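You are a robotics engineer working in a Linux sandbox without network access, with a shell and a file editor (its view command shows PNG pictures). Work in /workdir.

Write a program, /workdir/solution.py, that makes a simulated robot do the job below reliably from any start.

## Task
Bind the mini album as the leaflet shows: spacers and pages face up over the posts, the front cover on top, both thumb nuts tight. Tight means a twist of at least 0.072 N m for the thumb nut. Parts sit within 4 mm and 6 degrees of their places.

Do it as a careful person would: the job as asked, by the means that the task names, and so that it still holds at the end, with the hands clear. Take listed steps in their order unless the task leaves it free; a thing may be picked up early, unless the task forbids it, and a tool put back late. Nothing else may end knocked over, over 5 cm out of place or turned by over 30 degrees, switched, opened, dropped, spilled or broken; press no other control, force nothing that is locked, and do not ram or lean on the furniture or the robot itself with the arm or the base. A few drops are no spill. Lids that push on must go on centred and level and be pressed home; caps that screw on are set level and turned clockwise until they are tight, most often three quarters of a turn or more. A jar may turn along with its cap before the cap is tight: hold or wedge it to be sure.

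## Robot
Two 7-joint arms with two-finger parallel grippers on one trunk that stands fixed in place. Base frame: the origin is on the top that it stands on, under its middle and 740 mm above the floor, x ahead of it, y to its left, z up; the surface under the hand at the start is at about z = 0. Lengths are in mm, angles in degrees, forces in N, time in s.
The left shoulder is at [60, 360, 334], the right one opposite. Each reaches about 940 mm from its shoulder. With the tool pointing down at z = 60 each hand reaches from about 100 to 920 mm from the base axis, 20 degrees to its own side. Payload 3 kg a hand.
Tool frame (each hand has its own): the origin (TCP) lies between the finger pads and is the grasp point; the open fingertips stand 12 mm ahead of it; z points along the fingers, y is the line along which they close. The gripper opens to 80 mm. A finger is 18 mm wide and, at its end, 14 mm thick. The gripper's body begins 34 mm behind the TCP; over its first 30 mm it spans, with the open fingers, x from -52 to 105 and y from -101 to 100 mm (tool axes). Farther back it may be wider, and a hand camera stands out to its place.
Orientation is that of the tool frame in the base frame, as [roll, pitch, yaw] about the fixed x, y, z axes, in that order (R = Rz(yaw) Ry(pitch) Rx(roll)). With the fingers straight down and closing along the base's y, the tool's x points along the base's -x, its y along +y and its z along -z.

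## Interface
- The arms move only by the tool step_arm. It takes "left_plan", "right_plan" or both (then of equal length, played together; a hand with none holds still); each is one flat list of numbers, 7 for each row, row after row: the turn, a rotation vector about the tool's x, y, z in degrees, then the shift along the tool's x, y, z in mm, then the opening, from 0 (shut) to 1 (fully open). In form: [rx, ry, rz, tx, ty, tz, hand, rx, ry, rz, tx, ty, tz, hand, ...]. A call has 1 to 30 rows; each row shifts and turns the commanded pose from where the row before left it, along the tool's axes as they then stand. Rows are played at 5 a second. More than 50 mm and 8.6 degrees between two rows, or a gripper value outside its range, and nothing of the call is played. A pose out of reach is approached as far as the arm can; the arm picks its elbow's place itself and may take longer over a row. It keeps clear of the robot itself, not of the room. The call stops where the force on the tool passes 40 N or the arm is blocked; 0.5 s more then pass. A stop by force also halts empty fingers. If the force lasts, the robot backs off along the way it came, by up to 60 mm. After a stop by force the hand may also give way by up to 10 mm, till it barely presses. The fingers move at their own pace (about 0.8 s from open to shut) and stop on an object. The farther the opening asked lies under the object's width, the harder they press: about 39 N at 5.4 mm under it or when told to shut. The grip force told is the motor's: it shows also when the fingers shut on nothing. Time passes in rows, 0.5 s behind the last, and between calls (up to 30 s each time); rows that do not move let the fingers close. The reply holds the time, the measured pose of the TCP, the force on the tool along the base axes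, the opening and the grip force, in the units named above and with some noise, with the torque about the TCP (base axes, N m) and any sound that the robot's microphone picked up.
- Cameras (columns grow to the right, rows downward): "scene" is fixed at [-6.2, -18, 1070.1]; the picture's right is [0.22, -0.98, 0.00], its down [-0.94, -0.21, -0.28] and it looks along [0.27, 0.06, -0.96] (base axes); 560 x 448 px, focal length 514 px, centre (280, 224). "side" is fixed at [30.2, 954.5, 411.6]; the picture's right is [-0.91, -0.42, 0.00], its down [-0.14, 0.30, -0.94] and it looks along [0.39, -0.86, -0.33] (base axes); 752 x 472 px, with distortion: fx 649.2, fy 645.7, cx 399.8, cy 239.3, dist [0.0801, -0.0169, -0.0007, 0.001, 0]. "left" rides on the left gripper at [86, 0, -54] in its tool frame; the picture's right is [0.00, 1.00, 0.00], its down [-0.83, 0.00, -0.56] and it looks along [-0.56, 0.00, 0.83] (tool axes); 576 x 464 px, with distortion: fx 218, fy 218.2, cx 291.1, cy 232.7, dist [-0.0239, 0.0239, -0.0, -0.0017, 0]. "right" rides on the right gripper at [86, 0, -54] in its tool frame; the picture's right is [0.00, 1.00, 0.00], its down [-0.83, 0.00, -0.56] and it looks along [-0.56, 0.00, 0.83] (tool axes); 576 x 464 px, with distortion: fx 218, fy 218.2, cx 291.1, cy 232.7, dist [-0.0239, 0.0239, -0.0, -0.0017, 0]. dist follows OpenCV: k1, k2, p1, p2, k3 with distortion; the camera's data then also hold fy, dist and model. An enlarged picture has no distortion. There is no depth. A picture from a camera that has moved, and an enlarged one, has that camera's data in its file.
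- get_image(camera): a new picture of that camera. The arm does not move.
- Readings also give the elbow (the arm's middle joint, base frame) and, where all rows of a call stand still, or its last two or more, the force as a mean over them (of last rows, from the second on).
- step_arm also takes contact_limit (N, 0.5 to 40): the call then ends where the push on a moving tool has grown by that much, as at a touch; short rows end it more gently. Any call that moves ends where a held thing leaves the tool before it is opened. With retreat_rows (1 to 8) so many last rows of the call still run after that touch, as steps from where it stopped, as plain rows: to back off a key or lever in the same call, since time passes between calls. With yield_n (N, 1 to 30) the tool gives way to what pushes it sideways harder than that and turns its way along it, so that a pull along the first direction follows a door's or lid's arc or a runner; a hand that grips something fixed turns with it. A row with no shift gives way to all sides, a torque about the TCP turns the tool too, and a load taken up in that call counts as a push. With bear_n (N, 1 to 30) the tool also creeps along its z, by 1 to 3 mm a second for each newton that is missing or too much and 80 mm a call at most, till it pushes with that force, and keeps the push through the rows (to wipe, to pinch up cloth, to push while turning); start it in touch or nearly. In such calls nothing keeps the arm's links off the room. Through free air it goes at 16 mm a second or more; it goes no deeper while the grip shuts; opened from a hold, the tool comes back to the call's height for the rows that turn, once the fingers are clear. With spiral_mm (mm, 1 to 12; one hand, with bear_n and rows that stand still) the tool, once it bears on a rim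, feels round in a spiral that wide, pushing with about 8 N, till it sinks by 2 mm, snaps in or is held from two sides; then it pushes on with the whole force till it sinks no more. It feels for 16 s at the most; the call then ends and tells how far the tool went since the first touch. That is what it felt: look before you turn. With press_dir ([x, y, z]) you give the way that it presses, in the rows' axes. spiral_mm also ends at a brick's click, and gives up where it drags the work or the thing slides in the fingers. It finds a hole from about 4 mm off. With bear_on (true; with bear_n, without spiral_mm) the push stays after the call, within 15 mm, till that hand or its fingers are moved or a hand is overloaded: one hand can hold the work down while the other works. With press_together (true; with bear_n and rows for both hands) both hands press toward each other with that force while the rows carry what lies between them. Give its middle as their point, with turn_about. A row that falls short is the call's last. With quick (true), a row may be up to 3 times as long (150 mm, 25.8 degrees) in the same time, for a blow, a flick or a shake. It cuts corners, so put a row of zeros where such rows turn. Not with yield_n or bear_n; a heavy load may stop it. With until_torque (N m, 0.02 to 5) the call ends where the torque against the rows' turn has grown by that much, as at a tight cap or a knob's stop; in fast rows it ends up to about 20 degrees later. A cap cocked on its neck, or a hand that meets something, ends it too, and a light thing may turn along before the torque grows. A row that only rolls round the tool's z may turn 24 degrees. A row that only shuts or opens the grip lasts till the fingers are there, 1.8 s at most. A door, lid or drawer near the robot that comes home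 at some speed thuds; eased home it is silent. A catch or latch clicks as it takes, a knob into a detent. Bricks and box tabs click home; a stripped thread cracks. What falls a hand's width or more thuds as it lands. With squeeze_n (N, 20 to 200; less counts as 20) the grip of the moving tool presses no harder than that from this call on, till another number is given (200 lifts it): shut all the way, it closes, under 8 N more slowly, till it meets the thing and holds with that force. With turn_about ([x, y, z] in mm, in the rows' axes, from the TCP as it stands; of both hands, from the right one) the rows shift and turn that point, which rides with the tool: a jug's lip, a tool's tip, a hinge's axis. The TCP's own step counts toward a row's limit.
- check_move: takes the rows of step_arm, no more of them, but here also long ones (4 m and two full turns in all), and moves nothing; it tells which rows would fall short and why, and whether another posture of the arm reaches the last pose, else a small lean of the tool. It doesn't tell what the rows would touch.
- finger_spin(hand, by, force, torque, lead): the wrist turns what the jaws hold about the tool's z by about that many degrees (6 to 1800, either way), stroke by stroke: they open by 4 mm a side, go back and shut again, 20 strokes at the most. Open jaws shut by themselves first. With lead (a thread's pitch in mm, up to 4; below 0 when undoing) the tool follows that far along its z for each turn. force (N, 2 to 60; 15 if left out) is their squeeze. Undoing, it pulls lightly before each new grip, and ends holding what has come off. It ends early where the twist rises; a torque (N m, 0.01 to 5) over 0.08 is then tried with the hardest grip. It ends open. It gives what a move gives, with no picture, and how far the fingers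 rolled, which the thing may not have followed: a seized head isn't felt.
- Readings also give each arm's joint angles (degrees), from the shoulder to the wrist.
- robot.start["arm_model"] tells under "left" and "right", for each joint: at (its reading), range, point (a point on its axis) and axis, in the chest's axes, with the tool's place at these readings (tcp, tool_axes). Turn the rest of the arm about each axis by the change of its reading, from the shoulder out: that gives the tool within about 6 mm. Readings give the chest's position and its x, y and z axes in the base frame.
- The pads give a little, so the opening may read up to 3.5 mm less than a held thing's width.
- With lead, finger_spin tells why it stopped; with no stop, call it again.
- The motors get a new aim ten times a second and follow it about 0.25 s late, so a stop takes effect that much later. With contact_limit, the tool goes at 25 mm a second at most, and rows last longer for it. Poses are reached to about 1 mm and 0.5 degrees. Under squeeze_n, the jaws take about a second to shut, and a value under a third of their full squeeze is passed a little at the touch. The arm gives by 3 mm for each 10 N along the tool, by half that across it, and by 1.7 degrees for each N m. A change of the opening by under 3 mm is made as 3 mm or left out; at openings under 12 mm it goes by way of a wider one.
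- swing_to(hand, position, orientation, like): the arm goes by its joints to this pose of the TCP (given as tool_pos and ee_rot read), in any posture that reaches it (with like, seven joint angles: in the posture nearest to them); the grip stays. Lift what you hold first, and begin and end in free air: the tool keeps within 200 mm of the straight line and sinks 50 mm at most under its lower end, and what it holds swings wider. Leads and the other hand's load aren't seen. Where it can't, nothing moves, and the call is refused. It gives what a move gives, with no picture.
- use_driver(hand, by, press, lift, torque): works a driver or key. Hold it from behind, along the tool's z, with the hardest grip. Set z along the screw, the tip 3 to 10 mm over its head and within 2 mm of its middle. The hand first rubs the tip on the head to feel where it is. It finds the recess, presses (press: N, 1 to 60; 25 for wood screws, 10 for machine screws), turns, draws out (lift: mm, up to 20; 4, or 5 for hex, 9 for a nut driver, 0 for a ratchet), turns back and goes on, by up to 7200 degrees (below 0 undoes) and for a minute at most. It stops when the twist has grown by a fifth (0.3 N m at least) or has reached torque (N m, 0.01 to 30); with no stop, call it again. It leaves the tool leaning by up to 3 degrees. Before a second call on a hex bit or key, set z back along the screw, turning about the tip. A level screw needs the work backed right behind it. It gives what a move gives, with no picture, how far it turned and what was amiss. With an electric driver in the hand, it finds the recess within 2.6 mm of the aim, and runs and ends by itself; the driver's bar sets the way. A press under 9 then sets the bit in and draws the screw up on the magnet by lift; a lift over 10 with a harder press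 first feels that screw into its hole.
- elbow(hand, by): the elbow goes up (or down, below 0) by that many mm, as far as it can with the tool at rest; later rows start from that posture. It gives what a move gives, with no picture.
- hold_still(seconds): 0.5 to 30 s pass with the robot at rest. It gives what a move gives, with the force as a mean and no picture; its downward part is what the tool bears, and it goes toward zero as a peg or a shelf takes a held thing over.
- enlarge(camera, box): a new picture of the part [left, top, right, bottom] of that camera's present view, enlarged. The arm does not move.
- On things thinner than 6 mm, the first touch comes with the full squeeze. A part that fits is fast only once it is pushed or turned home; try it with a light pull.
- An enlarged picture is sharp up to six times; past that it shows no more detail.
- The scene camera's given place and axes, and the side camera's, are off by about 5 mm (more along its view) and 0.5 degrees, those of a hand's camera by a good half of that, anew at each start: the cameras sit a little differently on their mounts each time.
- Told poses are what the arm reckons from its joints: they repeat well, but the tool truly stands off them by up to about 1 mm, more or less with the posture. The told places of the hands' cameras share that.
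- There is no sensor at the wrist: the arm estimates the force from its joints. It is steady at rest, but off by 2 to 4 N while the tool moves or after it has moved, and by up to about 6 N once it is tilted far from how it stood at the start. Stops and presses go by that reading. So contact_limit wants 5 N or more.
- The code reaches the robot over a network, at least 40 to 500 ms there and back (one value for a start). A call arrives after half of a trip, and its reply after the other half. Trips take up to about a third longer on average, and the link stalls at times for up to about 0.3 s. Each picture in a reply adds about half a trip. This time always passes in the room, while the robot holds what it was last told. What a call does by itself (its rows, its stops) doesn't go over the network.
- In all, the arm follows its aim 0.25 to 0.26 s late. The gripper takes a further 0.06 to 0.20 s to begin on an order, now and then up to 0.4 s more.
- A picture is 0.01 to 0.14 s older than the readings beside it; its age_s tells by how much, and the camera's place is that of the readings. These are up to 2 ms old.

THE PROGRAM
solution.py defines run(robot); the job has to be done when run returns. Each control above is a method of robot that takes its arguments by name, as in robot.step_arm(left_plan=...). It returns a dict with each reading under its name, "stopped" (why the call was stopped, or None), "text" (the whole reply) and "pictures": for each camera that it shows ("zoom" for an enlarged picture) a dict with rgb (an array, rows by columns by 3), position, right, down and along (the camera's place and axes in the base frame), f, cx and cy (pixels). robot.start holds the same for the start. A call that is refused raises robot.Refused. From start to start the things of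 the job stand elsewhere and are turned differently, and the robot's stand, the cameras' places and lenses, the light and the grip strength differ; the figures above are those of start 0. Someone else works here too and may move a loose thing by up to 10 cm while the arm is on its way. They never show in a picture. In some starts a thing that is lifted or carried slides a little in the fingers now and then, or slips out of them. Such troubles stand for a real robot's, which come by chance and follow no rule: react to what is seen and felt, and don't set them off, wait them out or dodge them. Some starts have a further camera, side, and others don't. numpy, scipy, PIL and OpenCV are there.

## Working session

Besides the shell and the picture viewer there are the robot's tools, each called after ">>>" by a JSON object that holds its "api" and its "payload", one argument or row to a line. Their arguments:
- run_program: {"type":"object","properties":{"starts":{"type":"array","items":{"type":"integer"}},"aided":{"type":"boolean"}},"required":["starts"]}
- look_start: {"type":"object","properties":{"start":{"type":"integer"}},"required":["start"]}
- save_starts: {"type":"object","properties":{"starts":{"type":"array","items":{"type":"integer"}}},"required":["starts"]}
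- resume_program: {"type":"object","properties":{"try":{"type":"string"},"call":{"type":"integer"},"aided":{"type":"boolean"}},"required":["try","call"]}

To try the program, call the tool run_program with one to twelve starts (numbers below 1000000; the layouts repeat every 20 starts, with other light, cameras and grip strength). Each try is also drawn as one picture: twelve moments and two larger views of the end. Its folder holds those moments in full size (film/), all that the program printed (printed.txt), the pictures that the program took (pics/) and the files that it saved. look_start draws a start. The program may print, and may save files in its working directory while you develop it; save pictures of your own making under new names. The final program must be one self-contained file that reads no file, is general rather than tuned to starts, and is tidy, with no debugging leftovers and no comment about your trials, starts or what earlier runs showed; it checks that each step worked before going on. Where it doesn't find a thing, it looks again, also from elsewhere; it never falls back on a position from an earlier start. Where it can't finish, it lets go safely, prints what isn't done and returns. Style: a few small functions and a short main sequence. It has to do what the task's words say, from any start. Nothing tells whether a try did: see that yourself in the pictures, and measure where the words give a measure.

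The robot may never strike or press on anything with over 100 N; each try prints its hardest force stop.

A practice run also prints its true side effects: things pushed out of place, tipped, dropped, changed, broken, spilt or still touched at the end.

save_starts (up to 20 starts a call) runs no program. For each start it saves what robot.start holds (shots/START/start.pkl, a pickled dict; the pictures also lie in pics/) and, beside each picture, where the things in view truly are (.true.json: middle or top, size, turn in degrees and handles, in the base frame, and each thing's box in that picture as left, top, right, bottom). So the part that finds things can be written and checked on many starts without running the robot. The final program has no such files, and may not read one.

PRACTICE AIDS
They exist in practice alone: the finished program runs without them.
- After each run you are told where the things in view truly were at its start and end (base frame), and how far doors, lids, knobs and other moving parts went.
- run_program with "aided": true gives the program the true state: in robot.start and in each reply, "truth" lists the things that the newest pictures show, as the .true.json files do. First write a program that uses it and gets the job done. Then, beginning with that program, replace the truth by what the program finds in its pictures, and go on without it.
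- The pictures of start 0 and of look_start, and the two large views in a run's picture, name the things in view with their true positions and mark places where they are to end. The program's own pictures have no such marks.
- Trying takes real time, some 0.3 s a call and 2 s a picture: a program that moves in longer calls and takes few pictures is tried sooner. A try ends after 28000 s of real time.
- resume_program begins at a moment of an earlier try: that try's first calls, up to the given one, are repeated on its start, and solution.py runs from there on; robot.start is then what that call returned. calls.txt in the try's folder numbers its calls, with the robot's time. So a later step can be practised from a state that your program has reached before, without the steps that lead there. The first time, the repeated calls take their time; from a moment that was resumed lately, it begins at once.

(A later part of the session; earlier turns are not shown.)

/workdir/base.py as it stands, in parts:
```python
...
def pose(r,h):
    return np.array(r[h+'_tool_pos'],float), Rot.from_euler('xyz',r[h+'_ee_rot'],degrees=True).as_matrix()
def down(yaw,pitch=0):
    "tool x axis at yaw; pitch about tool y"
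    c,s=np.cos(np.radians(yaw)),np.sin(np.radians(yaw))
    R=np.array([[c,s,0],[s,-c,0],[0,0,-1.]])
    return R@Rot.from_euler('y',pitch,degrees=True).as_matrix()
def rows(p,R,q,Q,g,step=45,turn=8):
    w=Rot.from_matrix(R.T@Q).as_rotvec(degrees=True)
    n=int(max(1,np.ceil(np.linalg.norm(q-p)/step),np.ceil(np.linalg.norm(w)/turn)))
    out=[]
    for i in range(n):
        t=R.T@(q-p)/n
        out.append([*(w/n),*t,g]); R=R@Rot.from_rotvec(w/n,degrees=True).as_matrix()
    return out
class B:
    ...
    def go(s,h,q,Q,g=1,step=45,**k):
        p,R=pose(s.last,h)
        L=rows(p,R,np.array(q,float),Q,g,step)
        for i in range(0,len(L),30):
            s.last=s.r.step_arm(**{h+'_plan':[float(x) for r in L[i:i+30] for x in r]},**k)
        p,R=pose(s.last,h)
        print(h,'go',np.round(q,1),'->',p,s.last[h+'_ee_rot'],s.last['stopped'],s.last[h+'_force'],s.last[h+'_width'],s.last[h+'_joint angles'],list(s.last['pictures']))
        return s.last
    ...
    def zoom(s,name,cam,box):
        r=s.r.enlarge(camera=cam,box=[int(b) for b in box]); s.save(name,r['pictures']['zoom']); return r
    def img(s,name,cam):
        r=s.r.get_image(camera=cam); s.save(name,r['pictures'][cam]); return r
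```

>>> {"api": "run_program", "payload": {
  "starts": [0],
  "aided": true
}}

```text
start 0: the program ran to its end; ended at 18 s after 17 calls; force stops 0; side effects: none; picture: runs/002_start0/film.png
truly, at the start (base frame, mm): album back cover middle [359.0, 105.0, 18.0], turned 173.0 degrees; spacer strip middle [221.0, -115.0, 16.0], turned -80.0 degrees; pink album page middle [365.0, 336.0, 17.0], turned -85.0 degrees; spacer strip middle [230.0, -164.0, 16.0], turned -80.0 degrees; yellow album page middle [331.0, -160.0, 17.0], turned -80.0 degrees; spacer strip middle [239.0, -213.0, 16.0], turned -80.0 degrees; green album page middle [457.0, 420.0, 17.0], turned -85.0 degrees; spacer strip middle [247.0, -262.0, 16.0], turned -80.0 degrees; blue album page middle [261.0, 372.0, 17.0], turned -85.0 degrees; spacer strip middle [256.0, -312.0, 16.0], turned -80.0 degrees; album front cover middle [432.0, -159.0, 16.0], turned -80.0 degrees; thumb nut middle [353.0, -284.0, 12.0], turned 100.0 degrees; thumb nut middle [412.0, -274.0, 12.0], turned 100.0 degrees; mini album leaflet middle [650.0, 108.0, 133.0], turned -90.0 degrees; mini album parts board middle [339.0, -206.0, 7.0], turned -80.0 degrees; mini album parts board middle [360.0, 385.0, 7.0], turned -85.0 degrees
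truly, at the end (base frame, mm): album back cover middle [359.0, 105.0, 18.0], turned 173.0 degrees; spacer strip middle [221.0, -115.0, 16.0], turned -80.0 degrees; pink album page middle [365.0, 336.0, 17.0], turned -85.0 degrees; spacer strip middle [230.0, -164.0, 16.0], turned -80.0 degrees; yellow album page middle [331.0, -160.0, 17.0], turned -80.0 degrees; spacer strip middle [239.0, -213.0, 16.0], turned -80.0 degrees; green album page middle [457.0, 420.0, 17.0], turned -85.0 degrees; spacer strip middle [247.0, -262.0, 16.0], turned -80.0 degrees; blue album page middle [261.0, 372.0, 17.0], turned -85.0 degrees; spacer strip middle [256.0, -312.0, 16.0], turned -80.0 degrees; album front cover middle [432.0, -159.0, 16.0], turned -80.0 degrees; thumb nut middle [353.0, -284.0, 12.0], turned 100.0 degrees; thumb nut middle [412.0, -274.0, 12.0], turned 100.0 degrees; mini album parts board middle [339.0, -206.0, 7.0], turned -80.0 degrees; mini album leaflet middle [650.0, 108.0, 133.0], turned -90.0 degrees; mini album parts board middle [360.0, 385.0, 7.0], turned -85.0 degrees
left go [400 450 300] -> [399.8 450.3 300.1] [-179.8, 0.2, -180.0] None [2.1, 0.3, -1.0] 80.1 [-6.3, -33.8, -8.6, 155.8, -5.4, 57.6, -10.6] []
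time: 2.2
left_tool_pos: [399.8, 450.3, 300.1]
left_ee_rot: [-179.8, 0.2, -180.0]
left_force: [2.1, 0.3, -1.0]
left_ft_torque: [0.03, 0.15, -0.04]
left_width: 80.1
left_finger_force: 0.0
left_joint angles: [-6.3, -33.8, -8.6, 155.8, -5.4, 57.6, -10.6]
left_elbow: [-49.2, 359.9, 642.0]
right_tool_pos: [477.0, -217.9, 243.9]
right_ee_rot: [180.0, 0.1, 179.9]
right_force: [0.0, 1.2, -0.1]
right_ft_torque: [-0.17, -0.14, -0.04]
right_width: 80.1
right_finger_force: 0.1
right_joint angles: [11.4, -11.2, 7.4, 145.5, 2.0, 45.5, 17.4]
right_elbow: [76.3, -345.8, 659.8]
left joints allow a turn about the tool's z of: [250.0, -180.0]
chest position: [-0.1, -0.1, 334.1]
chest axes: [[1.0, 0.0, 0.0], [0.0, 1.0, 0.0], [0.0, 0.0, 1.0]]
right go [ 420 -200  300] -> [ 419.6 -199.9  300.2] [-180.0, 0.4, 179.9] None [1.0, 0.5, 0.1] 80.1 [14.3, -25.4, 9.5, 149.4, 4.8, 55.4, 20.3] []
right go [420 100 260] -> [418.6 100.1 260. ] [-179.8, 14.6, 179.9] None [1.3, 0.2, -0.4] 80.1 [22.4, 8.6, 32.6, 122.6, -24.2, 44.2, 71.1] []
{'position': array([322.6, 100.3, 291.5]), 'right': array([2.e-04, 1.e+00, 3.e-04]), 'down': array([ 6.585e-01, -3.000e-04,  7.526e-01]), 'along': array([ 0.7526,  0.    , -0.6585]), 'f': 384.3, 'cx': 288.8, 'cy': 305.7, 'age_s': 0.031} (461, 576, 3) 1.76 times; it has an f, cx and cy of its own
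right go [ 400 -200  300] -> [ 401.5 -200.9  298.2] [179.6, 0.2, -179.6] None [0.5, 3.1, 1.1] 80.1 [14.1, -28.7, 10.5, 152.2, 6.4, 55.9, 19.4] []
right go [ 330 -210  120] -> [ 329.8 -210.4  120.8] [-179.6, 0.0, 179.9] None [0.1, 0.5, 1.6] 80.1 [16.2, -12.9, 15.9, 172.4, 9.2, 20.5, 23.2] []
right go [ 230 -210   80] -> [ 263.9 -209.3   93.4] [179.9, 0.0, 179.7] None [3.8, 1.5, 0.3] 80.1 [-21.5, -64.4, 92.8, 174.0, 90.0, 64.3, -14.6] []
right go [360 105 100] -> [347.4  66.   98.1] [-179.9, -0.3, 179.9] None [0.5, 1.9, 0.2] 80.1 [-51.1, -55.6, 107.5, 128.6, 69.9, 57.2, 12.0] []
```

```bash
cd /workdir/runs/002_start0; ls . pics; cat calls.txt | cut -c1-200; python3 -c "
import cv2,numpy as np
def L(n,h=560):
    i=cv2.imread(n+'.png'); return cv2.resize(i,(int(i.shape[1]*h/i.shape[0]),h),interpolation=cv2.INTER_CUBIC)
cv2.imwrite('/workdir/v/a.png',np.hstack([L('leafz',700)[::-1,::-1],L('sd1',700)]))
cv2.imwrite('/workdir/v/b.png',np.hstack([L('sc2',400),L('sd2',400),L('sd3',400)]))
cv2.imwrite('/workdir/v/c.png',np.hstack([L('r1',464),L('r2',464),L('r3',464)]))
"
```

```text
.:
calls.txt
film
film.png
leaf.pkl
leaf.png
leafz.pkl
leafz.png
pics
printed.txt
r1.pkl
r1.png
r2.pkl
r2.png
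r3.pkl
r3.png
sc1.pkl
sc1.png
sc2.pkl
sc2.png
sd1.pkl
sd1.png
sd2.pkl
sd2.png
sd3.pkl
sd3.png
solution.py

pics:
000_left.json
000_left.png
000_right.json
000_right.png
000_scene.json
000_scene.png
000_side.json
000_side.png
005_right.json
005_right.png
006_zoom.json
006_zoom.png
008_zoom.json
008_zoom.png
009_zoom.json
009_zoom.png
010_zoom.json
010_zoom.png
011_zoom.json
011_zoom.png
012_zoom.json
012_zoom.png
015_right.json
015_right.png
017_right.json
017_right.png
020_right.json
020_right.png
1 2.2 s step_arm
2 3.3 s step_arm
3 5.3 s step_arm
4 5.4 s get_image
5 5.6 s enlarge
6 7.9 s step_arm
7 8.0 s enlarge
8 8.3 s enlarge
9 8.5 s enlarge
10 8.7 s enlarge
11 9.0 s enlarge
12 10.9 s step_arm
13 11.0 s get_image
14 14.5 s step_arm
15 14.6 s get_image
16 17.3 s step_arm
17 17.4 s get_image
```

View /workdir/v/a.png

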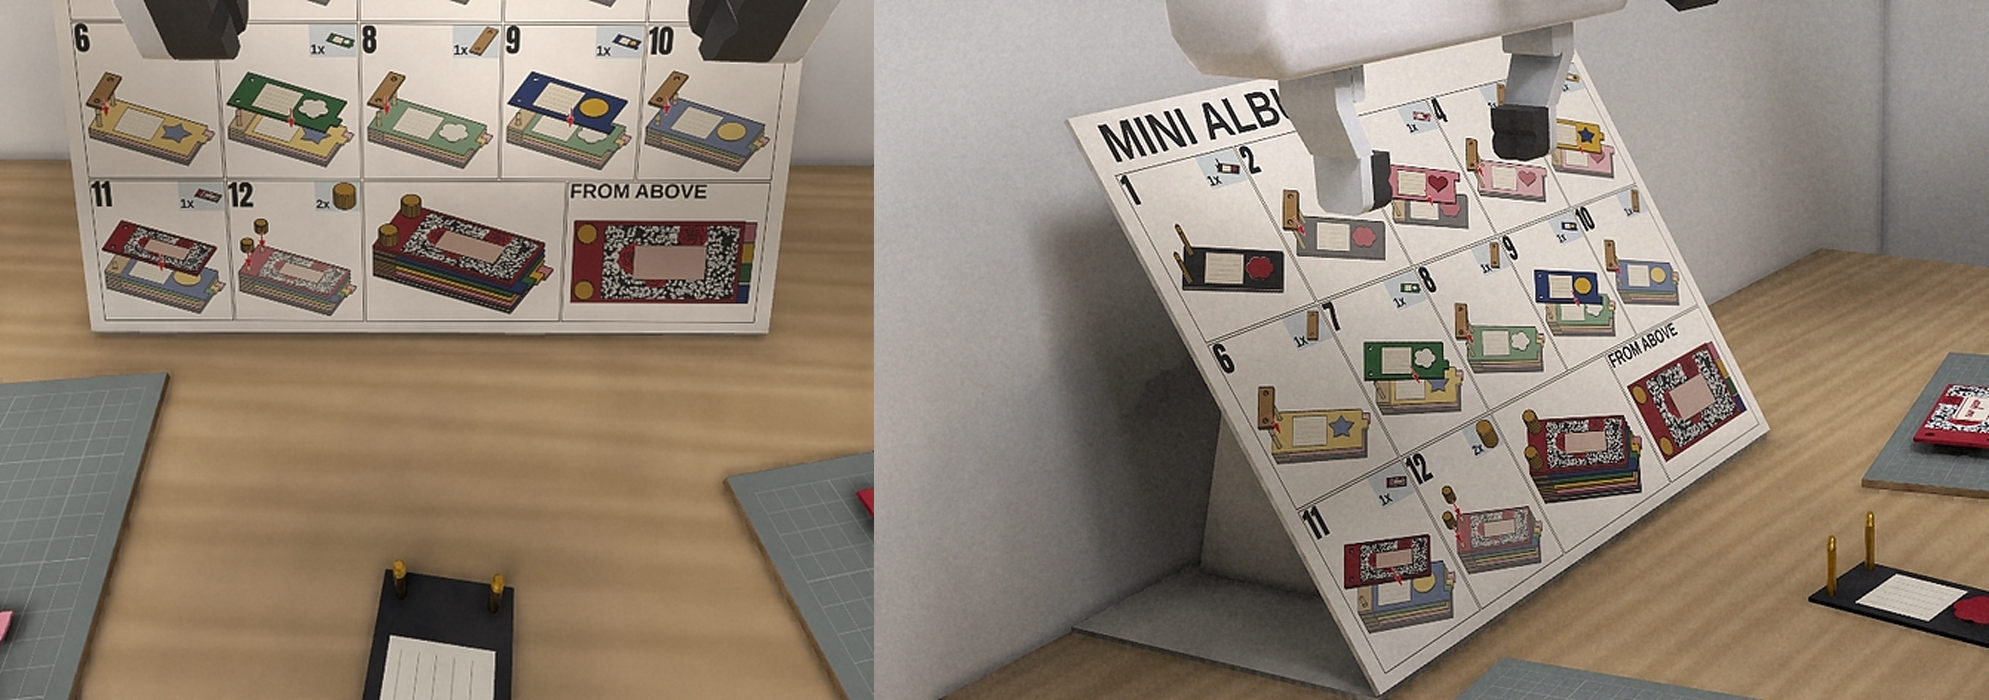

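View /workdir/v/b.png

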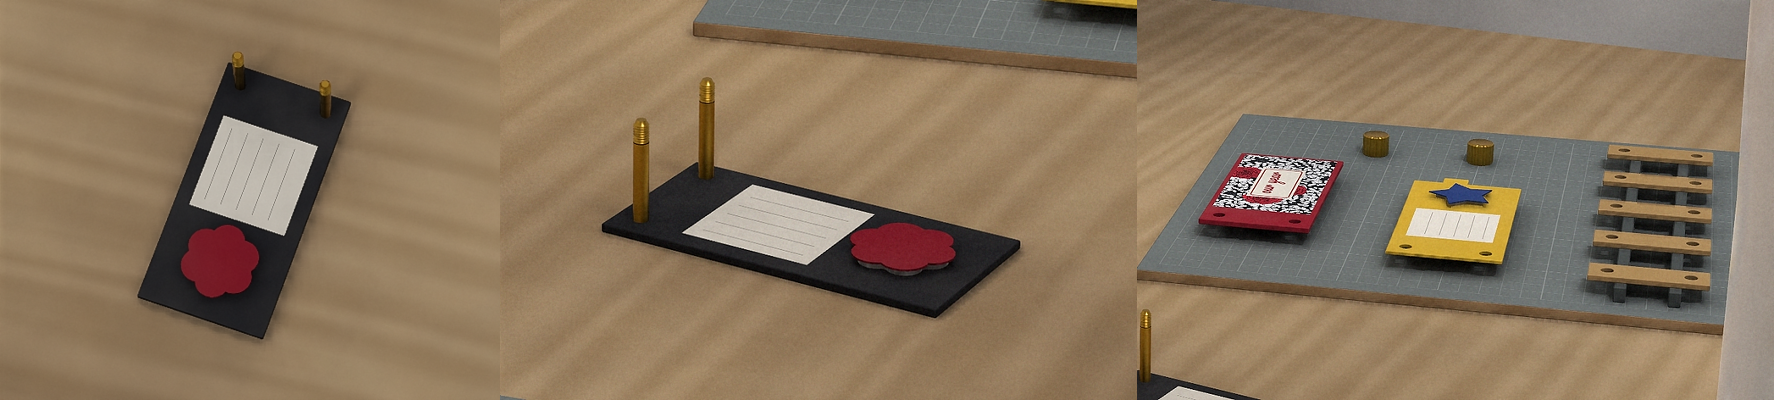

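View /workdir/v/c.png

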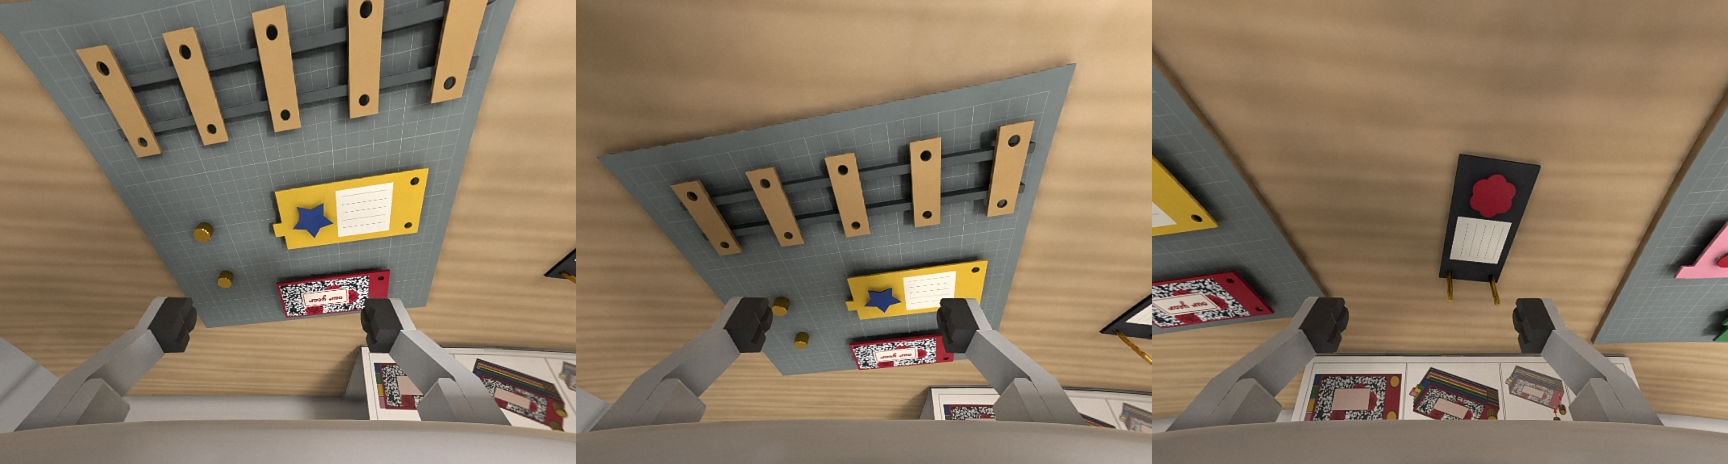

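```bash
cd /workdir; cat >> base.py <<'E'
class Kin:
    def __init__(s,start,h):
        m=start['arm_model'][h]; s.at=np.radians(m['at']); s.lim=np.radians(m['range']); s.P=np.array(m['point'])+start['chest position']
        s.A=np.array(m['axis']); s.A/=np.linalg.norm(s.A,axis=1)[:,None]; s.tcp=np.array(m['tcp'])+start['chest position']; s.R0=np.array(m['tool_axes']).T
    def fk(s,q):
        R=np.eye(3); t=np.zeros(3); P=[];A=[]
        for i in range(7):
            p=R@s.P[i]+t; a=R@s.A[i]; P.append(p);A.append(a)
            M=cv2.Rodrigues(a*(q[i]-s.at[i]))[0]; R=M@R; t=M@(t-p)+p
        return R@s.tcp+t,R@s.R0,np.array(P),np.array(A)
    def ik(s,p,R,q,n=60,margin=0.1):
        q=q.copy()
        for k in range(n):
            x,X,P,A=s.fk(q)
            e=np.r_[(p-x)/300,cv2.Rodrigues(R@X.T)[0].ravel()]
            if np.linalg.norm(e)<1e-3: return q
            J=np.vstack([np.cross(A,x-P).T/300,A.T])
            free=np.ones(7)
            for _ in range(2):
                Jf=J*free; d=Jf.T@np.linalg.solve(Jf@Jf.T+1e-3*np.eye(6),e)
                free=np.where((q+d<s.lim[:,0]+margin)&(d<0)|(q+d>s.lim[:,1]-margin)&(d>0),0.05,free)
            d*=min(1,0.4/np.abs(d).max())
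            q=np.clip(q+d,s.lim[:,0]+margin,s.lim[:,1]-margin)
        return None
def euler(R): return [float(a) for a in Rot.from_matrix(R).as_euler('xyz',degrees=True)]
E
cat base.py > solution.py; cat >> solution.py <<'E'
def chk(b,h,q,Q,label):
    p,R=pose(b.last,h)
    L=rows(p,R,np.array(q,float),Q,1,step=100,turn=20)
    r=b.r.check_move(**{h+'_plan':[float(x) for r in L for x in r]})
    print('CHK',label,len(L),r['text'][:400], [k for k in r])
def run(robot):
    b=B(robot)
    b.go('right',[400,-450,300],down(180))
    b.go('left',[400,300,300],down(180))
    b.go('left',[400,300,150],down(90))
    for x,y in [(261,372),(209,386),(209,340),(230,340)]:
        for t in (0,30,-30):
            chk(b,'left',[x,y,24],down(90,t),(x,y,t))
    b.go('left',[340,340,90],down(90))
    b.img('l1','left')
    b.go('left',[365,336,50],down(95))
    b.img('l2','left')
    b.zoom('l2z','left',[140,60,440,300])
    b.go('left',[365,336,150],down(95))
    b.go('left',[365,105,70],down(0))
    b.img('l3','left')
    b.zoom('l3z','left',[190,80,390,240])
    b.go('left',[400,105,70],down(180))
    b.zoom('l4z','left',[210,150,390,300])
    b.go('left',[400,350,200],down(180))
    b.go('right',[300,-210,150],down(180,25))
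    b.go('right',[239,-213,50],down(190,25))
    b.img('r1','right')
    b.zoom('r1z','right',[190,120,390,300])
    b.go('right',[353,-284,100],down(180))
    b.go('right',[353,-284,40],down(180))
    b.zoom('r2z','right',[240,210,340,290])
    b.zoom('r3z','right',[130,280,230,360])
    b.go('right',[353,-284,200],down(180))
    b.zoom('sd1','side',[190,330,420,440])
E
```

```text
(no output)
```

>>> {"api": "run_program", "payload": {
  "starts": [0]
}}

```text
start 0: the program ran to its end; ended at 31 s after 37 calls; force stops 0; side effects: none; picture: runs/003_start0/film.png
truly, at the start (base frame, mm): album back cover middle [359.0, 105.0, 18.0], turned 173.0 degrees; spacer strip middle [221.0, -115.0, 16.0], turned -80.0 degrees; pink album page middle [365.0, 336.0, 17.0], turned -85.0 degrees; spacer strip middle [230.0, -164.0, 16.0], turned -80.0 degrees; yellow album page middle [331.0, -160.0, 17.0], turned -80.0 degrees; spacer strip middle [239.0, -213.0, 16.0], turned -80.0 degrees; green album page middle [457.0, 420.0, 17.0], turned -85.0 degrees; spacer strip middle [247.0, -262.0, 16.0], turned -80.0 degrees; blue album page middle [261.0, 372.0, 17.0], turned -85.0 degrees; spacer strip middle [256.0, -312.0, 16.0], turned -80.0 degrees; album front cover middle [432.0, -159.0, 16.0], turned -80.0 degrees; thumb nut middle [353.0, -284.0, 12.0], turned 100.0 degrees; thumb nut middle [412.0, -274.0, 12.0], turned 100.0 degrees; mini album leaflet middle [650.0, 108.0, 133.0], turned -90.0 degrees; mini album parts board middle [339.0, -206.0, 7.0], turned -80.0 degrees; mini album parts board middle [360.0, 385.0, 7.0], turned -85.0 degrees
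truly, at the end (base frame, mm): album back cover middle [359.0, 105.0, 18.0], turned 173.0 degrees; spacer strip middle [221.0, -115.0, 16.0], turned -80.0 degrees; pink album page middle [365.0, 336.0, 17.0], turned -85.0 degrees; spacer strip middle [230.0, -164.0, 16.0], turned -80.0 degrees; yellow album page middle [331.0, -160.0, 17.0], turned -80.0 degrees; spacer strip middle [239.0, -213.0, 16.0], turned -80.0 degrees; green album page middle [457.0, 420.0, 17.0], turned -85.0 degrees; spacer strip middle [247.0, -262.0, 16.0], turned -80.0 degrees; blue album page middle [261.0, 372.0, 17.0], turned -85.0 degrees; spacer strip middle [256.0, -312.0, 16.0], turned -80.0 degrees; album front cover middle [432.0, -159.0, 16.0], turned -80.0 degrees; thumb nut middle [353.0, -284.0, 12.0], turned 100.0 degrees; thumb nut middle [412.0, -274.0, 12.0], turned 100.0 degrees; mini album parts board middle [339.0, -206.0, 7.0], turned -80.0 degrees; mini album leaflet middle [650.0, 108.0, 133.0], turned -90.0 degrees; mini album parts board middle [360.0, 385.0, 7.0], turned -85.0 degrees
(1 is at the shoulder); short by 25.0 mm and 0.0 degrees; no clear posture reaches the last pose from here; it does with the tool turned by [0.0, 30.0, 0.0] degrees about the base axes) ['stopped', 'text', 'left hand would fall short', 'pictures']
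CHK (230, 340, 30) 3 left hand would fall short: row 3 (row 3: the arm would meet the robot's body; short by 64.0 mm and 9.0 degrees; no clear posture reaches the last pose from here; it does with the tool turned by [0.0, 26.0, 15.0] degrees about the base axes) ['stopped', 'text', 'left hand would fall short', 'pictures']
CHK (230, 340, -30) 3 left hand would fall short: row 2, 3 (row 2: joint 4 at its end (1 is at the shoulder); short by 25.0 mm and 3.0 degrees; no clear posture reaches the last pose from here; it does with the tool turned by [0.0, 26.0, -15.0] degrees about the base axes) ['stopped', 'text', 'left hand would fall short', 'pictures']
left go [340 340  90] -> [339.1 339.7  89.6] [179.8, 0.1, 90.1] None [2.2, 2.0, -0.2] 80.1 [-60.6, -27.9, 86.4, 170.8, 70.4, 29.7, -132.2] []
left go [365 336  50] -> [366.5 335.8  50.3] [180.0, 0.0, 95.1] None [2.2, 1.9, 0.3] 80.1 [-89.5, -28.0, 114.7, 162.5, 79.8, 25.7, -135.6] []
left go [365 336 150] -> [364.2 336.6 150. ] [179.9, 0.1, 95.2] None [2.8, 0.1, -1.8] 80.1 [-49.9, -41.1, 69.2, 168.4, 58.6, 46.2, -119.9] []
left go [365 105  70] -> [363.7 105.2  69.1] [-179.7, 0.0, -0.2] None [2.7, 1.8, 1.1] 80.1 [-71.0, -24.3, 122.0, 151.6, 54.7, 25.1, -178.9] []
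left go [400 105  70] -> [375.9 104.4  70.9] [-178.9, 0.3, -62.4] None [0.7, 0.1, -1.1] 80.1 [-122.5, -11.5, 163.9, 154.3, 8.3, 14.6, -208.6] []
left go [400 350 200] -> [375.6 112.2  76.3] [-178.3, 1.0, -66.1] None [2.6, 2.2, -0.3] 80.1 [-121.6, -10.0, 161.7, 155.3, 4.2, 15.4, -209.8] []
right go [ 300 -210  150] -> [ 298.2 -209.7  151. ] [-179.8, -25.1, 180.0] None [-0.3, 1.5, 1.2] 80.1 [18.1, -12.9, 9.1, 161.5, 15.6, 55.1, 14.8] []
right go [ 239 -213   50] -> [ 239.4 -213.3   50.5] [179.8, -25.0, -169.9] None [-2.1, 0.5, 0.0] 80.1 [22.5, 3.4, 13.1, 169.1, 19.2, 31.7, 7.2] []
right go [ 353 -284  100] -> [ 353.5 -283.8   99.5] [179.7, 0.0, -179.9] None [-1.8, 1.7, -0.6] 80.1 [10.7, -7.6, 4.9, 173.2, 3.9, 14.3, 11.7] []
right go [ 353 -284   40] -> [ 352.4 -283.3   40.2] [-179.7, -0.1, -179.9] None [0.4, 1.0, 3.0] 80.1 [14.5, 9.6, -1.7, 170.6, -7.4, 0.0, 20.1] []
right go [ 353 -284  200] -> [ 353.  -284.9  200. ] [179.9, 0.0, -179.9] None [0.7, 2.1, 0.2] 80.1 [9.3, -32.1, 6.3, 171.5, 5.4, 40.6, 10.5] []
```

```bash
cd /workdir/runs/003_start0; head -16 printed.txt | cut -c1-330; cat > /workdir/mont.py <<'E'
import cv2,numpy as np,sys
# mont.py out h ncol files...
out,h,nc=sys.argv[1],int(sys.argv[2]),int(sys.argv[3])
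ims=[]
for f in sys.argv[4:]:
    i=cv2.imread(f if f.endswith(('.png','.jpg')) else f+'.png')
    i=cv2.resize(i,(int(i.shape[1]*h/i.shape[0]),h),interpolation=cv2.INTER_AREA if h<i.shape[0] else cv2.INTER_CUBIC)
    cv2.putText(i,f.split('/')[-1][:-4] if f.endswith('.png') else f.split('/')[-1],(4,14),0,0.5,(0,255,255),1); ims.append(i)
R=[np.hstack(ims[k:k+nc]) for k in range(0,len(ims),nc)]
W=max(r.shape[1] for r in R)
cv2.imwrite('/workdir/v/'+out+'.png',np.vstack([np.pad(r,((0,0),(0,W-r.shape[1]),(0,0))) for r in R]))
E
python3 /workdir/mont.py a 420 3 l1 l2z l3 l3z r1 r1z r2z r3z sd1
```

```text
right go [ 400 -450  300] -> [ 400.  -449.7  300.2] [179.8, 0.3, -180.0] None [1.8, 2.4, 0.1] 80.1 [-3.2, -34.1, -11.4, 155.8, -7.3, 57.7, -8.9] []
left go [400 300 300] -> [399.7 300.5 299.4] [-179.9, 0.3, 180.0] None [2.4, 0.7, -0.6] 80.1 [6.5, -35.0, 3.4, 157.1, 2.3, 57.6, 8.1] []
left go [400 300 150] -> [400.  300.2 150.2] [-179.5, -0.2, 89.9] None [2.4, -0.2, 0.0] 80.1 [23.0, -13.6, -14.8, 165.6, -7.6, 28.3, -74.8] []
CHK (261, 372, 0) 3 left hand would fall short: row 3 (row 3: the arm would meet the robot's body; short by 6.0 mm and 0.0 degrees; no clear posture reaches the last pose from here; it does with the tool turned by [0.0, 15.0, 0.0] degrees about the base axes) ['stopped', 'text', 'left hand would fall short', 'pictures']
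CHK (261, 372, 30) 3 left hand would fall short: row 3 (row 3: the arm would meet the robot's body; short by 4.0 mm and 1.0 degrees; no clear posture reaches the last pose from here; it does with the tool turned by [0.0, 13.0, 7.0] degrees about the base axes) ['stopped', 'text', 'left hand would fall short', 'pictures']
CHK (261, 372, -30) 3 every row is in reach ['stopped', 'text', 'every row is in reach', 'pictures']
CHK (209, 386, 0) 3 left hand would fall short: row 2, 3 (row 2: the arm would meet the robot's body; short by 54.0 mm and 0.0 degrees; no clear posture reaches the last pose from here) ['stopped', 'text', 'left hand would fall short', 'pictures']
CHK (209, 386, 30) 3 left hand would fall short: row 2, 3 (row 2: joint 4 at its end (1 is at the shoulder); short by 40.0 mm and 5.0 degrees; no clear posture reaches the last pose from here) ['stopped', 'text', 'left hand would fall short', 'pictures']
CHK (209, 386, -30) 3 left hand would fall short: row 2, 3 (row 2: joint 4 at its end (1 is at the shoulder); short by 48.0 mm and 6.0 degrees; no clear posture reaches the last pose from here) ['stopped', 'text', 'left hand would fall short', 'pictures']
CHK (209, 340, 0) 3 left hand would fall short: row 2, 3 (row 2: joint 4 at its end (1 is at the shoulder); short by 46.0 mm and 0.0 degrees; no clear posture reaches the last pose from here) ['stopped', 'text', 'left hand would fall short', 'pictures']
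CHK (209, 340, 30) 3 left hand would fall short: row 2, 3 (row 2: the arm would meet the robot's body; short by 25.0 mm and 3.0 degrees; no clear posture reaches the last pose from here) ['stopped', 'text', 'left hand would fall short', 'pictures']
CHK (209, 340, -30) 3 left hand would fall short: row 2, 3 (row 2: joint 4 at its end (1 is at the shoulder); short by 48.0 mm and 6.0 degrees; no clear posture reaches the last pose from here) ['stopped', 'text', 'left hand would fall short', 'pictures']
CHK (230, 340, 0) 3 left hand would fall short: row 2, 3 (row 2: joint 4 at its end (1 is at the shoulder); short by 25.0 mm and 0.0 degrees; no clear posture reaches the last pose from here; it does with the tool turned by [0.0, 30.0, 0.0] degrees about the base axes) ['stopped', 'text', 'left hand would fall short', 'pictures'
CHK (230, 340, 30) 3 left hand would fall short: row 3 (row 3: the arm would meet the robot's body; short by 64.0 mm and 9.0 degrees; no clear posture reaches the last pose from here; it does with the tool turned by [0.0, 26.0, 15.0] degrees about the base axes) ['stopped', 'text', 'left hand would fall short', 'pictures']
CHK (230, 340, -30) 3 left hand would fall short: row 2, 3 (row 2: joint 4 at its end (1 is at the shoulder); short by 25.0 mm and 3.0 degrees; no clear posture reaches the last pose from here; it does with the tool turned by [0.0, 26.0, -15.0] degrees about the base axes) ['stopped', 'text', 'left hand would fall short', 'pictu
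left go [340 340  90] -> [339.1 339.7  89.6] [179.8, 0.1, 90.1] None [2.2, 2.0, -0.2] 80.1 [-60.6, -27.9, 86.4, 170.8, 70.4, 29.7, -132.2] []
```

View /workdir/v/a.png

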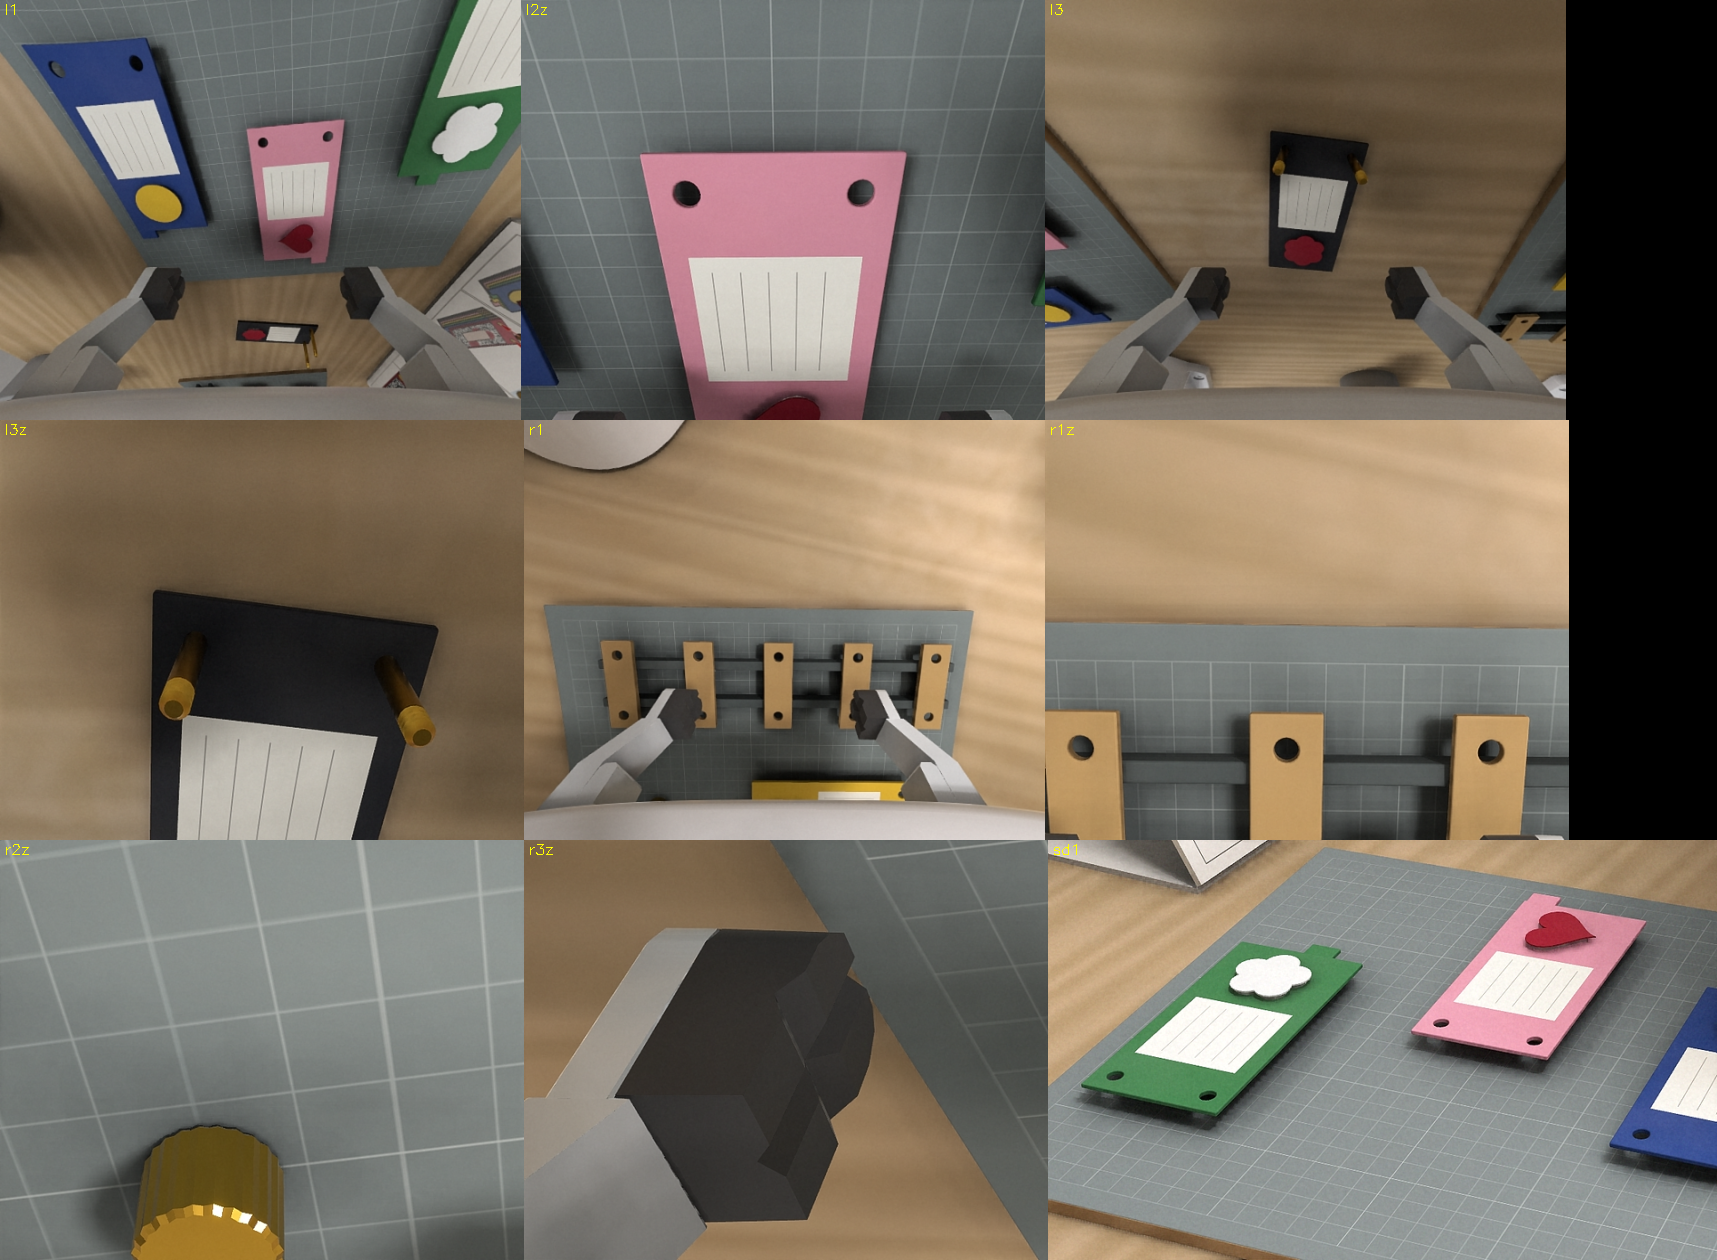

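```bash
cd /workdir; python3 -c "
from base import *
for i in range(20):
    s=pickle.load(open(f'shots/{i}/start.pkl','rb'))
    o=[]
    for h in ('left','right'):
        c=s['pictures'][h]; p,R=pose(s,h)
        o.append((np.round(R.T@(c['position']-p),0).tolist(),np.round(R.T@c['along'],2).tolist(),c['f'],c['cx'],c['cy'],c['rgb'].shape[:2]))
    print(i,o[0],o[1][0],o[1][2],'side' in s['pictures'],s['chest position'],s['arm_model']['left']['point'][0])
" 
cat base.py > solution.py; cat >> solution.py <<'E'
def chk(b,h,q,Q,label):
    p,R=pose(b.last,h)
    L=rows(p,R,np.array(q,float),Q,0.6,step=1000,turn=200)
    r=b.r.check_move(**{h+'_plan':[float(x) for r in L for x in r]})
    t=r['text']
    print('CHK',label,t.replace(h+' hand would fall short: row 1 (row 1:','')[:230])
def run(robot):
    b=B(robot)
    b.go('left',[400,450,350],down(180))
    b.go('left',[150,750,350],down(240))
    b.go('right',[400,-100,200],down(200))
    b.go('right',[350,200,150],down(270))
    b.go('right',[300,300,100],down(360))
    for x,y in [(209,350),(209,300),(209,400),(210,435),(230,350)]:
        for hd,t in ((0,0),(0,-10),(-30,0),(30,0)):
            chk(b,'right',[x,y,28],down(hd,t),(x,y,hd,t))
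    print(b.last['text'])
    # small moves
    b.go('right',[380,100,100],down(300))
    for d in [(0.3,0,0),(0.3,0,0),(0.3,0,0),(0,0.5,0),(0,0.5,0),(0,-0.5,0),(-1,0,0),(0,0,0.5),(0,0,0),(0,0,0),(2,0,0),(0,0,-3)]:
        p,R=pose(b.last,'right')
        b.last=robot.step_arm(right_plan=[0,0,0,*map(float,R.T@np.array(d)),1])
        print(d,np.round(pose(b.last,'right')[0]-p,2),b.last['right_tool_pos'],b.last['right_ee_rot'],b.last['right_force'],b.last['right_ft_torque'],b.last['time'])
E
```

```text
0 ([87.0, -1.0, -55.0], [-0.56, 0.0, 0.83], 218.0, 291.1, 232.7, (464, 576)) [85.0, 0.0, -55.0] 218.0 True [-0.1, -0.1, 334.1] [60.0, 360.0, 0.0]
1 ([86.0, -1.0, -55.0], [-0.56, -0.0, 0.83], 218.0, 291.1, 232.7, (464, 576)) [85.0, 0.0, -55.0] 218.0 True [0.1, -0.0, 334.0] [60.0, 360.0, 0.0]
2 ([88.0, 0.0, -54.0], [-0.56, 0.0, 0.83], 218.0, 291.1, 232.7, (464, 576)) [86.0, -1.0, -55.0] 218.0 True [0.1, -0.2, 334.0] [60.0, 360.0, 0.0]
3 ([85.0, 1.0, -55.0], [-0.56, -0.0, 0.83], 218.0, 291.1, 232.7, (464, 576)) [87.0, 0.0, -55.0] 218.0 True [-0.0, 0.2, 334.0] [60.0, 360.0, 0.0]
4 ([87.0, 1.0, -55.0], [-0.56, -0.0, 0.83], 218.0, 291.1, 232.7, (464, 576)) [86.0, -1.0, -55.0] 218.0 True [0.0, 0.1, 334.0] [60.0, 360.0, 0.0]
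5 ([87.0, 0.0, -55.0], [-0.56, 0.0, 0.83], 218.0, 291.1, 232.7, (464, 576)) [86.0, -1.0, -55.0] 218.0 True [0.1, -0.1, 333.9] [60.0, 360.0, 0.0]
6 ([85.0, 1.0, -55.0], [-0.56, 0.0, 0.83], 218.0, 291.1, 232.7, (464, 576)) [87.0, -0.0, -55.0] 218.0 True [0.1, 0.0, 334.1] [60.0, 360.0, 0.0]
7 ([85.0, 0.0, -55.0], [-0.56, 0.0, 0.83], 218.0, 291.1, 232.7, (464, 576)) [87.0, 0.0, -55.0] 218.0 True [-0.1, 0.1, 334.1] [60.0, 360.0, 0.0]
8 ([86.0, 1.0, -55.0], [-0.56, -0.0, 0.83], 218.0, 291.1, 232.7, (464, 576)) [87.0, -1.0, -55.0] 218.0 True [-0.2, -0.1, 333.8] [60.0, 360.0, 0.0]
9 ([87.0, 0.0, -55.0], [-0.56, -0.0, 0.83], 218.0, 291.1, 232.7, (464, 576)) [86.0, -1.0, -55.0] 218.0 True [0.1, 0.0, 334.0] [60.0, 360.0, 0.0]
10 ([87.0, -0.0, -55.0], [-0.57, -0.0, 0.82], 218.0, 291.1, 232.7, (464, 576)) [87.0, 0.0, -54.0] 218.0 True [-0.1, 0.0, 334.2] [60.0, 360.0, 0.0]
11 ([86.0, -0.0, -55.0], [-0.56, 0.0, 0.83], 218.0, 291.1, 232.7, (464, 576)) [87.0, 1.0, -55.0] 218.0 True [0.0, -0.1, 333.9] [60.0, 360.0, 0.0]
12 ([87.0, -1.0, -55.0], [-0.56, -0.0, 0.83], 218.0, 291.1, 232.7, (464, 576)) [85.0, 0.0, -55.0] 218.0 True [-0.1, 0.0, 334.0] [60.0, 360.0, 0.0]
13 ([87.0, -1.0, -55.0], [-0.56, -0.0, 0.83], 218.0, 291.1, 232.7, (464, 576)) [86.0, 0.0, -55.0] 218.0 True [0.1, -0.1, 334.0] [60.0, 360.0, 0.0]
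14 ([85.0, -0.0, -55.0], [-0.56, -0.0, 0.83], 218.0, 291.1, 232.7, (464, 576)) [87.0, 0.0, -55.0] 218.0 True [0.0, 0.0, 333.9] [60.0, 360.0, 0.0]
15 ([86.0, -0.0, -55.0], [-0.56, 0.0, 0.83], 218.0, 291.1, 232.7, (464, 576)) [86.0, 1.0, -55.0] 218.0 True [-0.1, -0.0, 334.0] [60.0, 360.0, 0.0]
16 ([86.0, 1.0, -55.0], [-0.56, 0.0, 0.83], 218.0, 291.1, 232.7, (464, 576)) [87.0, -0.0, -55.0] 218.0 True [-0.1, 0.1, 333.9] [60.0, 360.0, 0.0]
17 ([87.0, -1.0, -55.0], [-0.56, -0.0, 0.83], 218.0, 291.1, 232.7, (464, 576)) [86.0, 0.0, -55.0] 218.0 True [-0.1, 0.0, 334.1] [60.0, 360.0, 0.0]
18 ([86.0, -1.0, -55.0], [-0.56, -0.0, 0.83], 218.0, 291.1, 232.7, (464, 576)) [86.0, 1.0, -55.0] 218.0 True [-0.0, 0.1, 333.9] [60.0, 360.0, 0.0]
19 ([86.0, 1.0, -55.0], [-0.56, -0.0, 0.83], 218.0, 291.1, 232.7, (464, 576)) [87.0, -1.0, -55.0] 218.0 True [0.0, 0.1, 334.0] [60.0, 360.0, 0.0]
```

>>> {"api": "run_program", "payload": {
  "starts": [0]
}}

```text
start 0: the program ran to its end; ended at 28 s after 38 calls; force stops 0; side effects: none; picture: runs/004_start0/film.png
truly, at the start (base frame, mm): album back cover middle [359.0, 105.0, 18.0], turned 173.0 degrees; spacer strip middle [221.0, -115.0, 16.0], turned -80.0 degrees; pink album page middle [365.0, 336.0, 17.0], turned -85.0 degrees; spacer strip middle [230.0, -164.0, 16.0], turned -80.0 degrees; yellow album page middle [331.0, -160.0, 17.0], turned -80.0 degrees; spacer strip middle [239.0, -213.0, 16.0], turned -80.0 degrees; green album page middle [457.0, 420.0, 17.0], turned -85.0 degrees; spacer strip middle [247.0, -262.0, 16.0], turned -80.0 degrees; blue album page middle [261.0, 372.0, 17.0], turned -85.0 degrees; spacer strip middle [256.0, -312.0, 16.0], turned -80.0 degrees; album front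 cover middle [432.0, -159.0, 16.0], turned -80.0 degrees; thumb nut middle [353.0, -284.0, 12.0], turned 100.0 degrees; thumb nut middle [412.0, -274.0, 12.0], turned 100.0 degrees; mini album leaflet middle [650.0, 108.0, 133.0], turned -90.0 degrees; mini album parts board middle [339.0, -206.0, 7.0], turned -80.0 degrees; mini album parts board middle [360.0, 385.0, 7.0], turned -85.0 degrees
truly, at the end (base frame, mm): album back cover middle [359.0, 105.0, 18.0], turned 173.0 degrees; spacer strip middle [221.0, -115.0, 16.0], turned -80.0 degrees; pink album page middle [365.0, 336.0, 17.0], turned -85.0 degrees; spacer strip middle [230.0, -164.0, 16.0], turned -80.0 degrees; yellow album page middle [331.0, -160.0, 17.0], turned -80.0 degrees; spacer strip middle [239.0, -213.0, 16.0], turned -80.0 degrees; green album page middle [457.0, 420.0, 17.0], turned -85.0 degrees; spacer strip middle [247.0, -262.0, 16.0], turned -80.0 degrees; blue album page middle [261.0, 372.0, 17.0], turned -85.0 degrees; spacer strip middle [256.0, -312.0, 16.0], turned -80.0 degrees; album front cover middle [432.0, -159.0, 16.0], turned -80.0 degrees; thumb nut middle [353.0, -284.0, 12.0], turned 100.0 degrees; thumb nut middle [412.0, -274.0, 12.0], turned 100.0 degrees; mini album leaflet middle [650.0, 108.0, 133.0], turned -90.0 degrees; mini album parts board middle [360.0, 385.0, 7.0], turned -85.0 degrees; mini album parts board middle [339.0, -206.0, 7.0], turned -80.0 degrees
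meet the other arm; short by 97.0 mm and 16.0 degrees; no clear posture reaches the last pose from here)
CHK (230, 350, 0, 0) every row is in reach
CHK (230, 350, 0, -10) every row is in reach
CHK (230, 350, -30, 0) every row is in reach
CHK (230, 350, 30, 0) every row is in reach
time: 12.5
left_tool_pos: [150.2, 749.3, 350.6]
left_ee_rot: [179.9, 0.2, -119.9]
left_force: [0.9, 0.2, -1.4]
left_ft_torque: [0.01, 0.07, -0.17]
left_width: 80.1
left_finger_force: 0.1
left_joint angles: [-39.6, -32.7, -33.5, 142.6, -19.0, 66.6, -0.9]
left_elbow: [-55.9, 323.0, 637.1]
right_tool_pos: [299.1, 299.6, 100.7]
right_ee_rot: [179.9, -0.1, 0.3]
right_force: [2.2, 1.0, 0.8]
right_ft_torque: [-0.08, 0.15, 0.06]
right_width: 80.1
right_finger_force: 0.1
right_joint angles: [39.8, 51.3, 38.2, 87.9, -36.8, 54.0, -90.5]
right_elbow: [247.8, -136.9, 481.0]
right joints allow a turn about the tool's z of: [140.0, -130.0]
chest position: [-0.1, -0.1, 334.1]
chest axes: [[1.0, 0.0, 0.0], [0.0, 1.0, 0.0], [0.0, 0.0, 1.0]]
right go [380 100 100] -> [380.4  99.4  99.6] [-179.8, 0.2, -60.1] None [-1.6, 3.0, 0.6] 80.1 [23.3, 27.4, 30.8, 124.3, -24.9, 33.9, -47.7] []
(0.3, 0, 0) [-0.5  0.3  0.2] [379.9, 99.7, 99.8] [-179.8, 0.2, -60.1] [-0.4, 2.4, -0.3] [-0.27, -0.02, 0.11] 18.3
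(0.3, 0, 0) [ 0.7  0.3 -0.4] [380.6, 100.0, 99.4] [-179.8, 0.2, -60.1] [-0.6, 1.7, -0.5] [-0.19, -0.08, 0.1] 19.1
(0.3, 0, 0) [-0.1  0.   0. ] [380.5, 100.0, 99.4] [-179.8, 0.2, -60.1] [-0.6, 1.7, -0.7] [-0.19, -0.07, 0.09] 20.0
(0, 0.5, 0) [0. 0. 0.] [380.5, 100.0, 99.4] [-179.8, 0.2, -60.1] [-0.6, 1.6, -0.6] [-0.17, -0.07, 0.1] 20.9
(0, 0.5, 0) [-0.2  0.9  0. ] [380.3, 100.9, 99.4] [-179.8, 0.2, -60.1] [-1.0, 0.5, 1.0] [-0.13, -0.04, 0.11] 21.7
(0, -0.5, 0) [0.1 0.  0. ] [380.4, 100.9, 99.4] [-179.8, 0.2, -60.1] [-1.0, 0.6, 1.0] [-0.14, -0.04, 0.11] 22.6
(-1, 0, 0) [-1.1 -0.1  0.1] [379.3, 100.8, 99.5] [-179.7, 0.2, -60.1] [0.6, 0.6, 0.8] [-0.09, 0.22, 0.09] 23.4
(0, 0, 0.5) [0.2 0.  1. ] [379.5, 100.8, 100.5] [-179.8, 0.2, -60.1] [0.2, 1.1, 1.0] [-0.15, 0.25, 0.06] 24.2
(0, 0, 0) [-0.1  0.   0. ] [379.4, 100.8, 100.5] [-179.8, 0.2, -60.1] [0.3, 1.0, 0.9] [-0.14, 0.26, 0.06] 25.1
(0, 0, 0) [0.1 0.  0. ] [379.5, 100.8, 100.5] [-179.8, 0.2, -60.1] [0.3, 0.9, 1.0] [-0.13, 0.26, 0.06] 25.9
(2, 0, 0) [ 2.3 -0.7  0.1] [381.8, 100.1, 100.6] [-179.8, 0.2, -60.2] [-0.7, 2.4, 0.0] [-0.2, -0.03, 0.15] 26.8
(0, 0, -3) [-0.3  0.3 -3.9] [381.5, 100.4, 96.7] [-179.8, 0.2, -60.1] [-2.0, 1.7, 0.9] [-0.22, -0.28, 0.11] 27.6
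```

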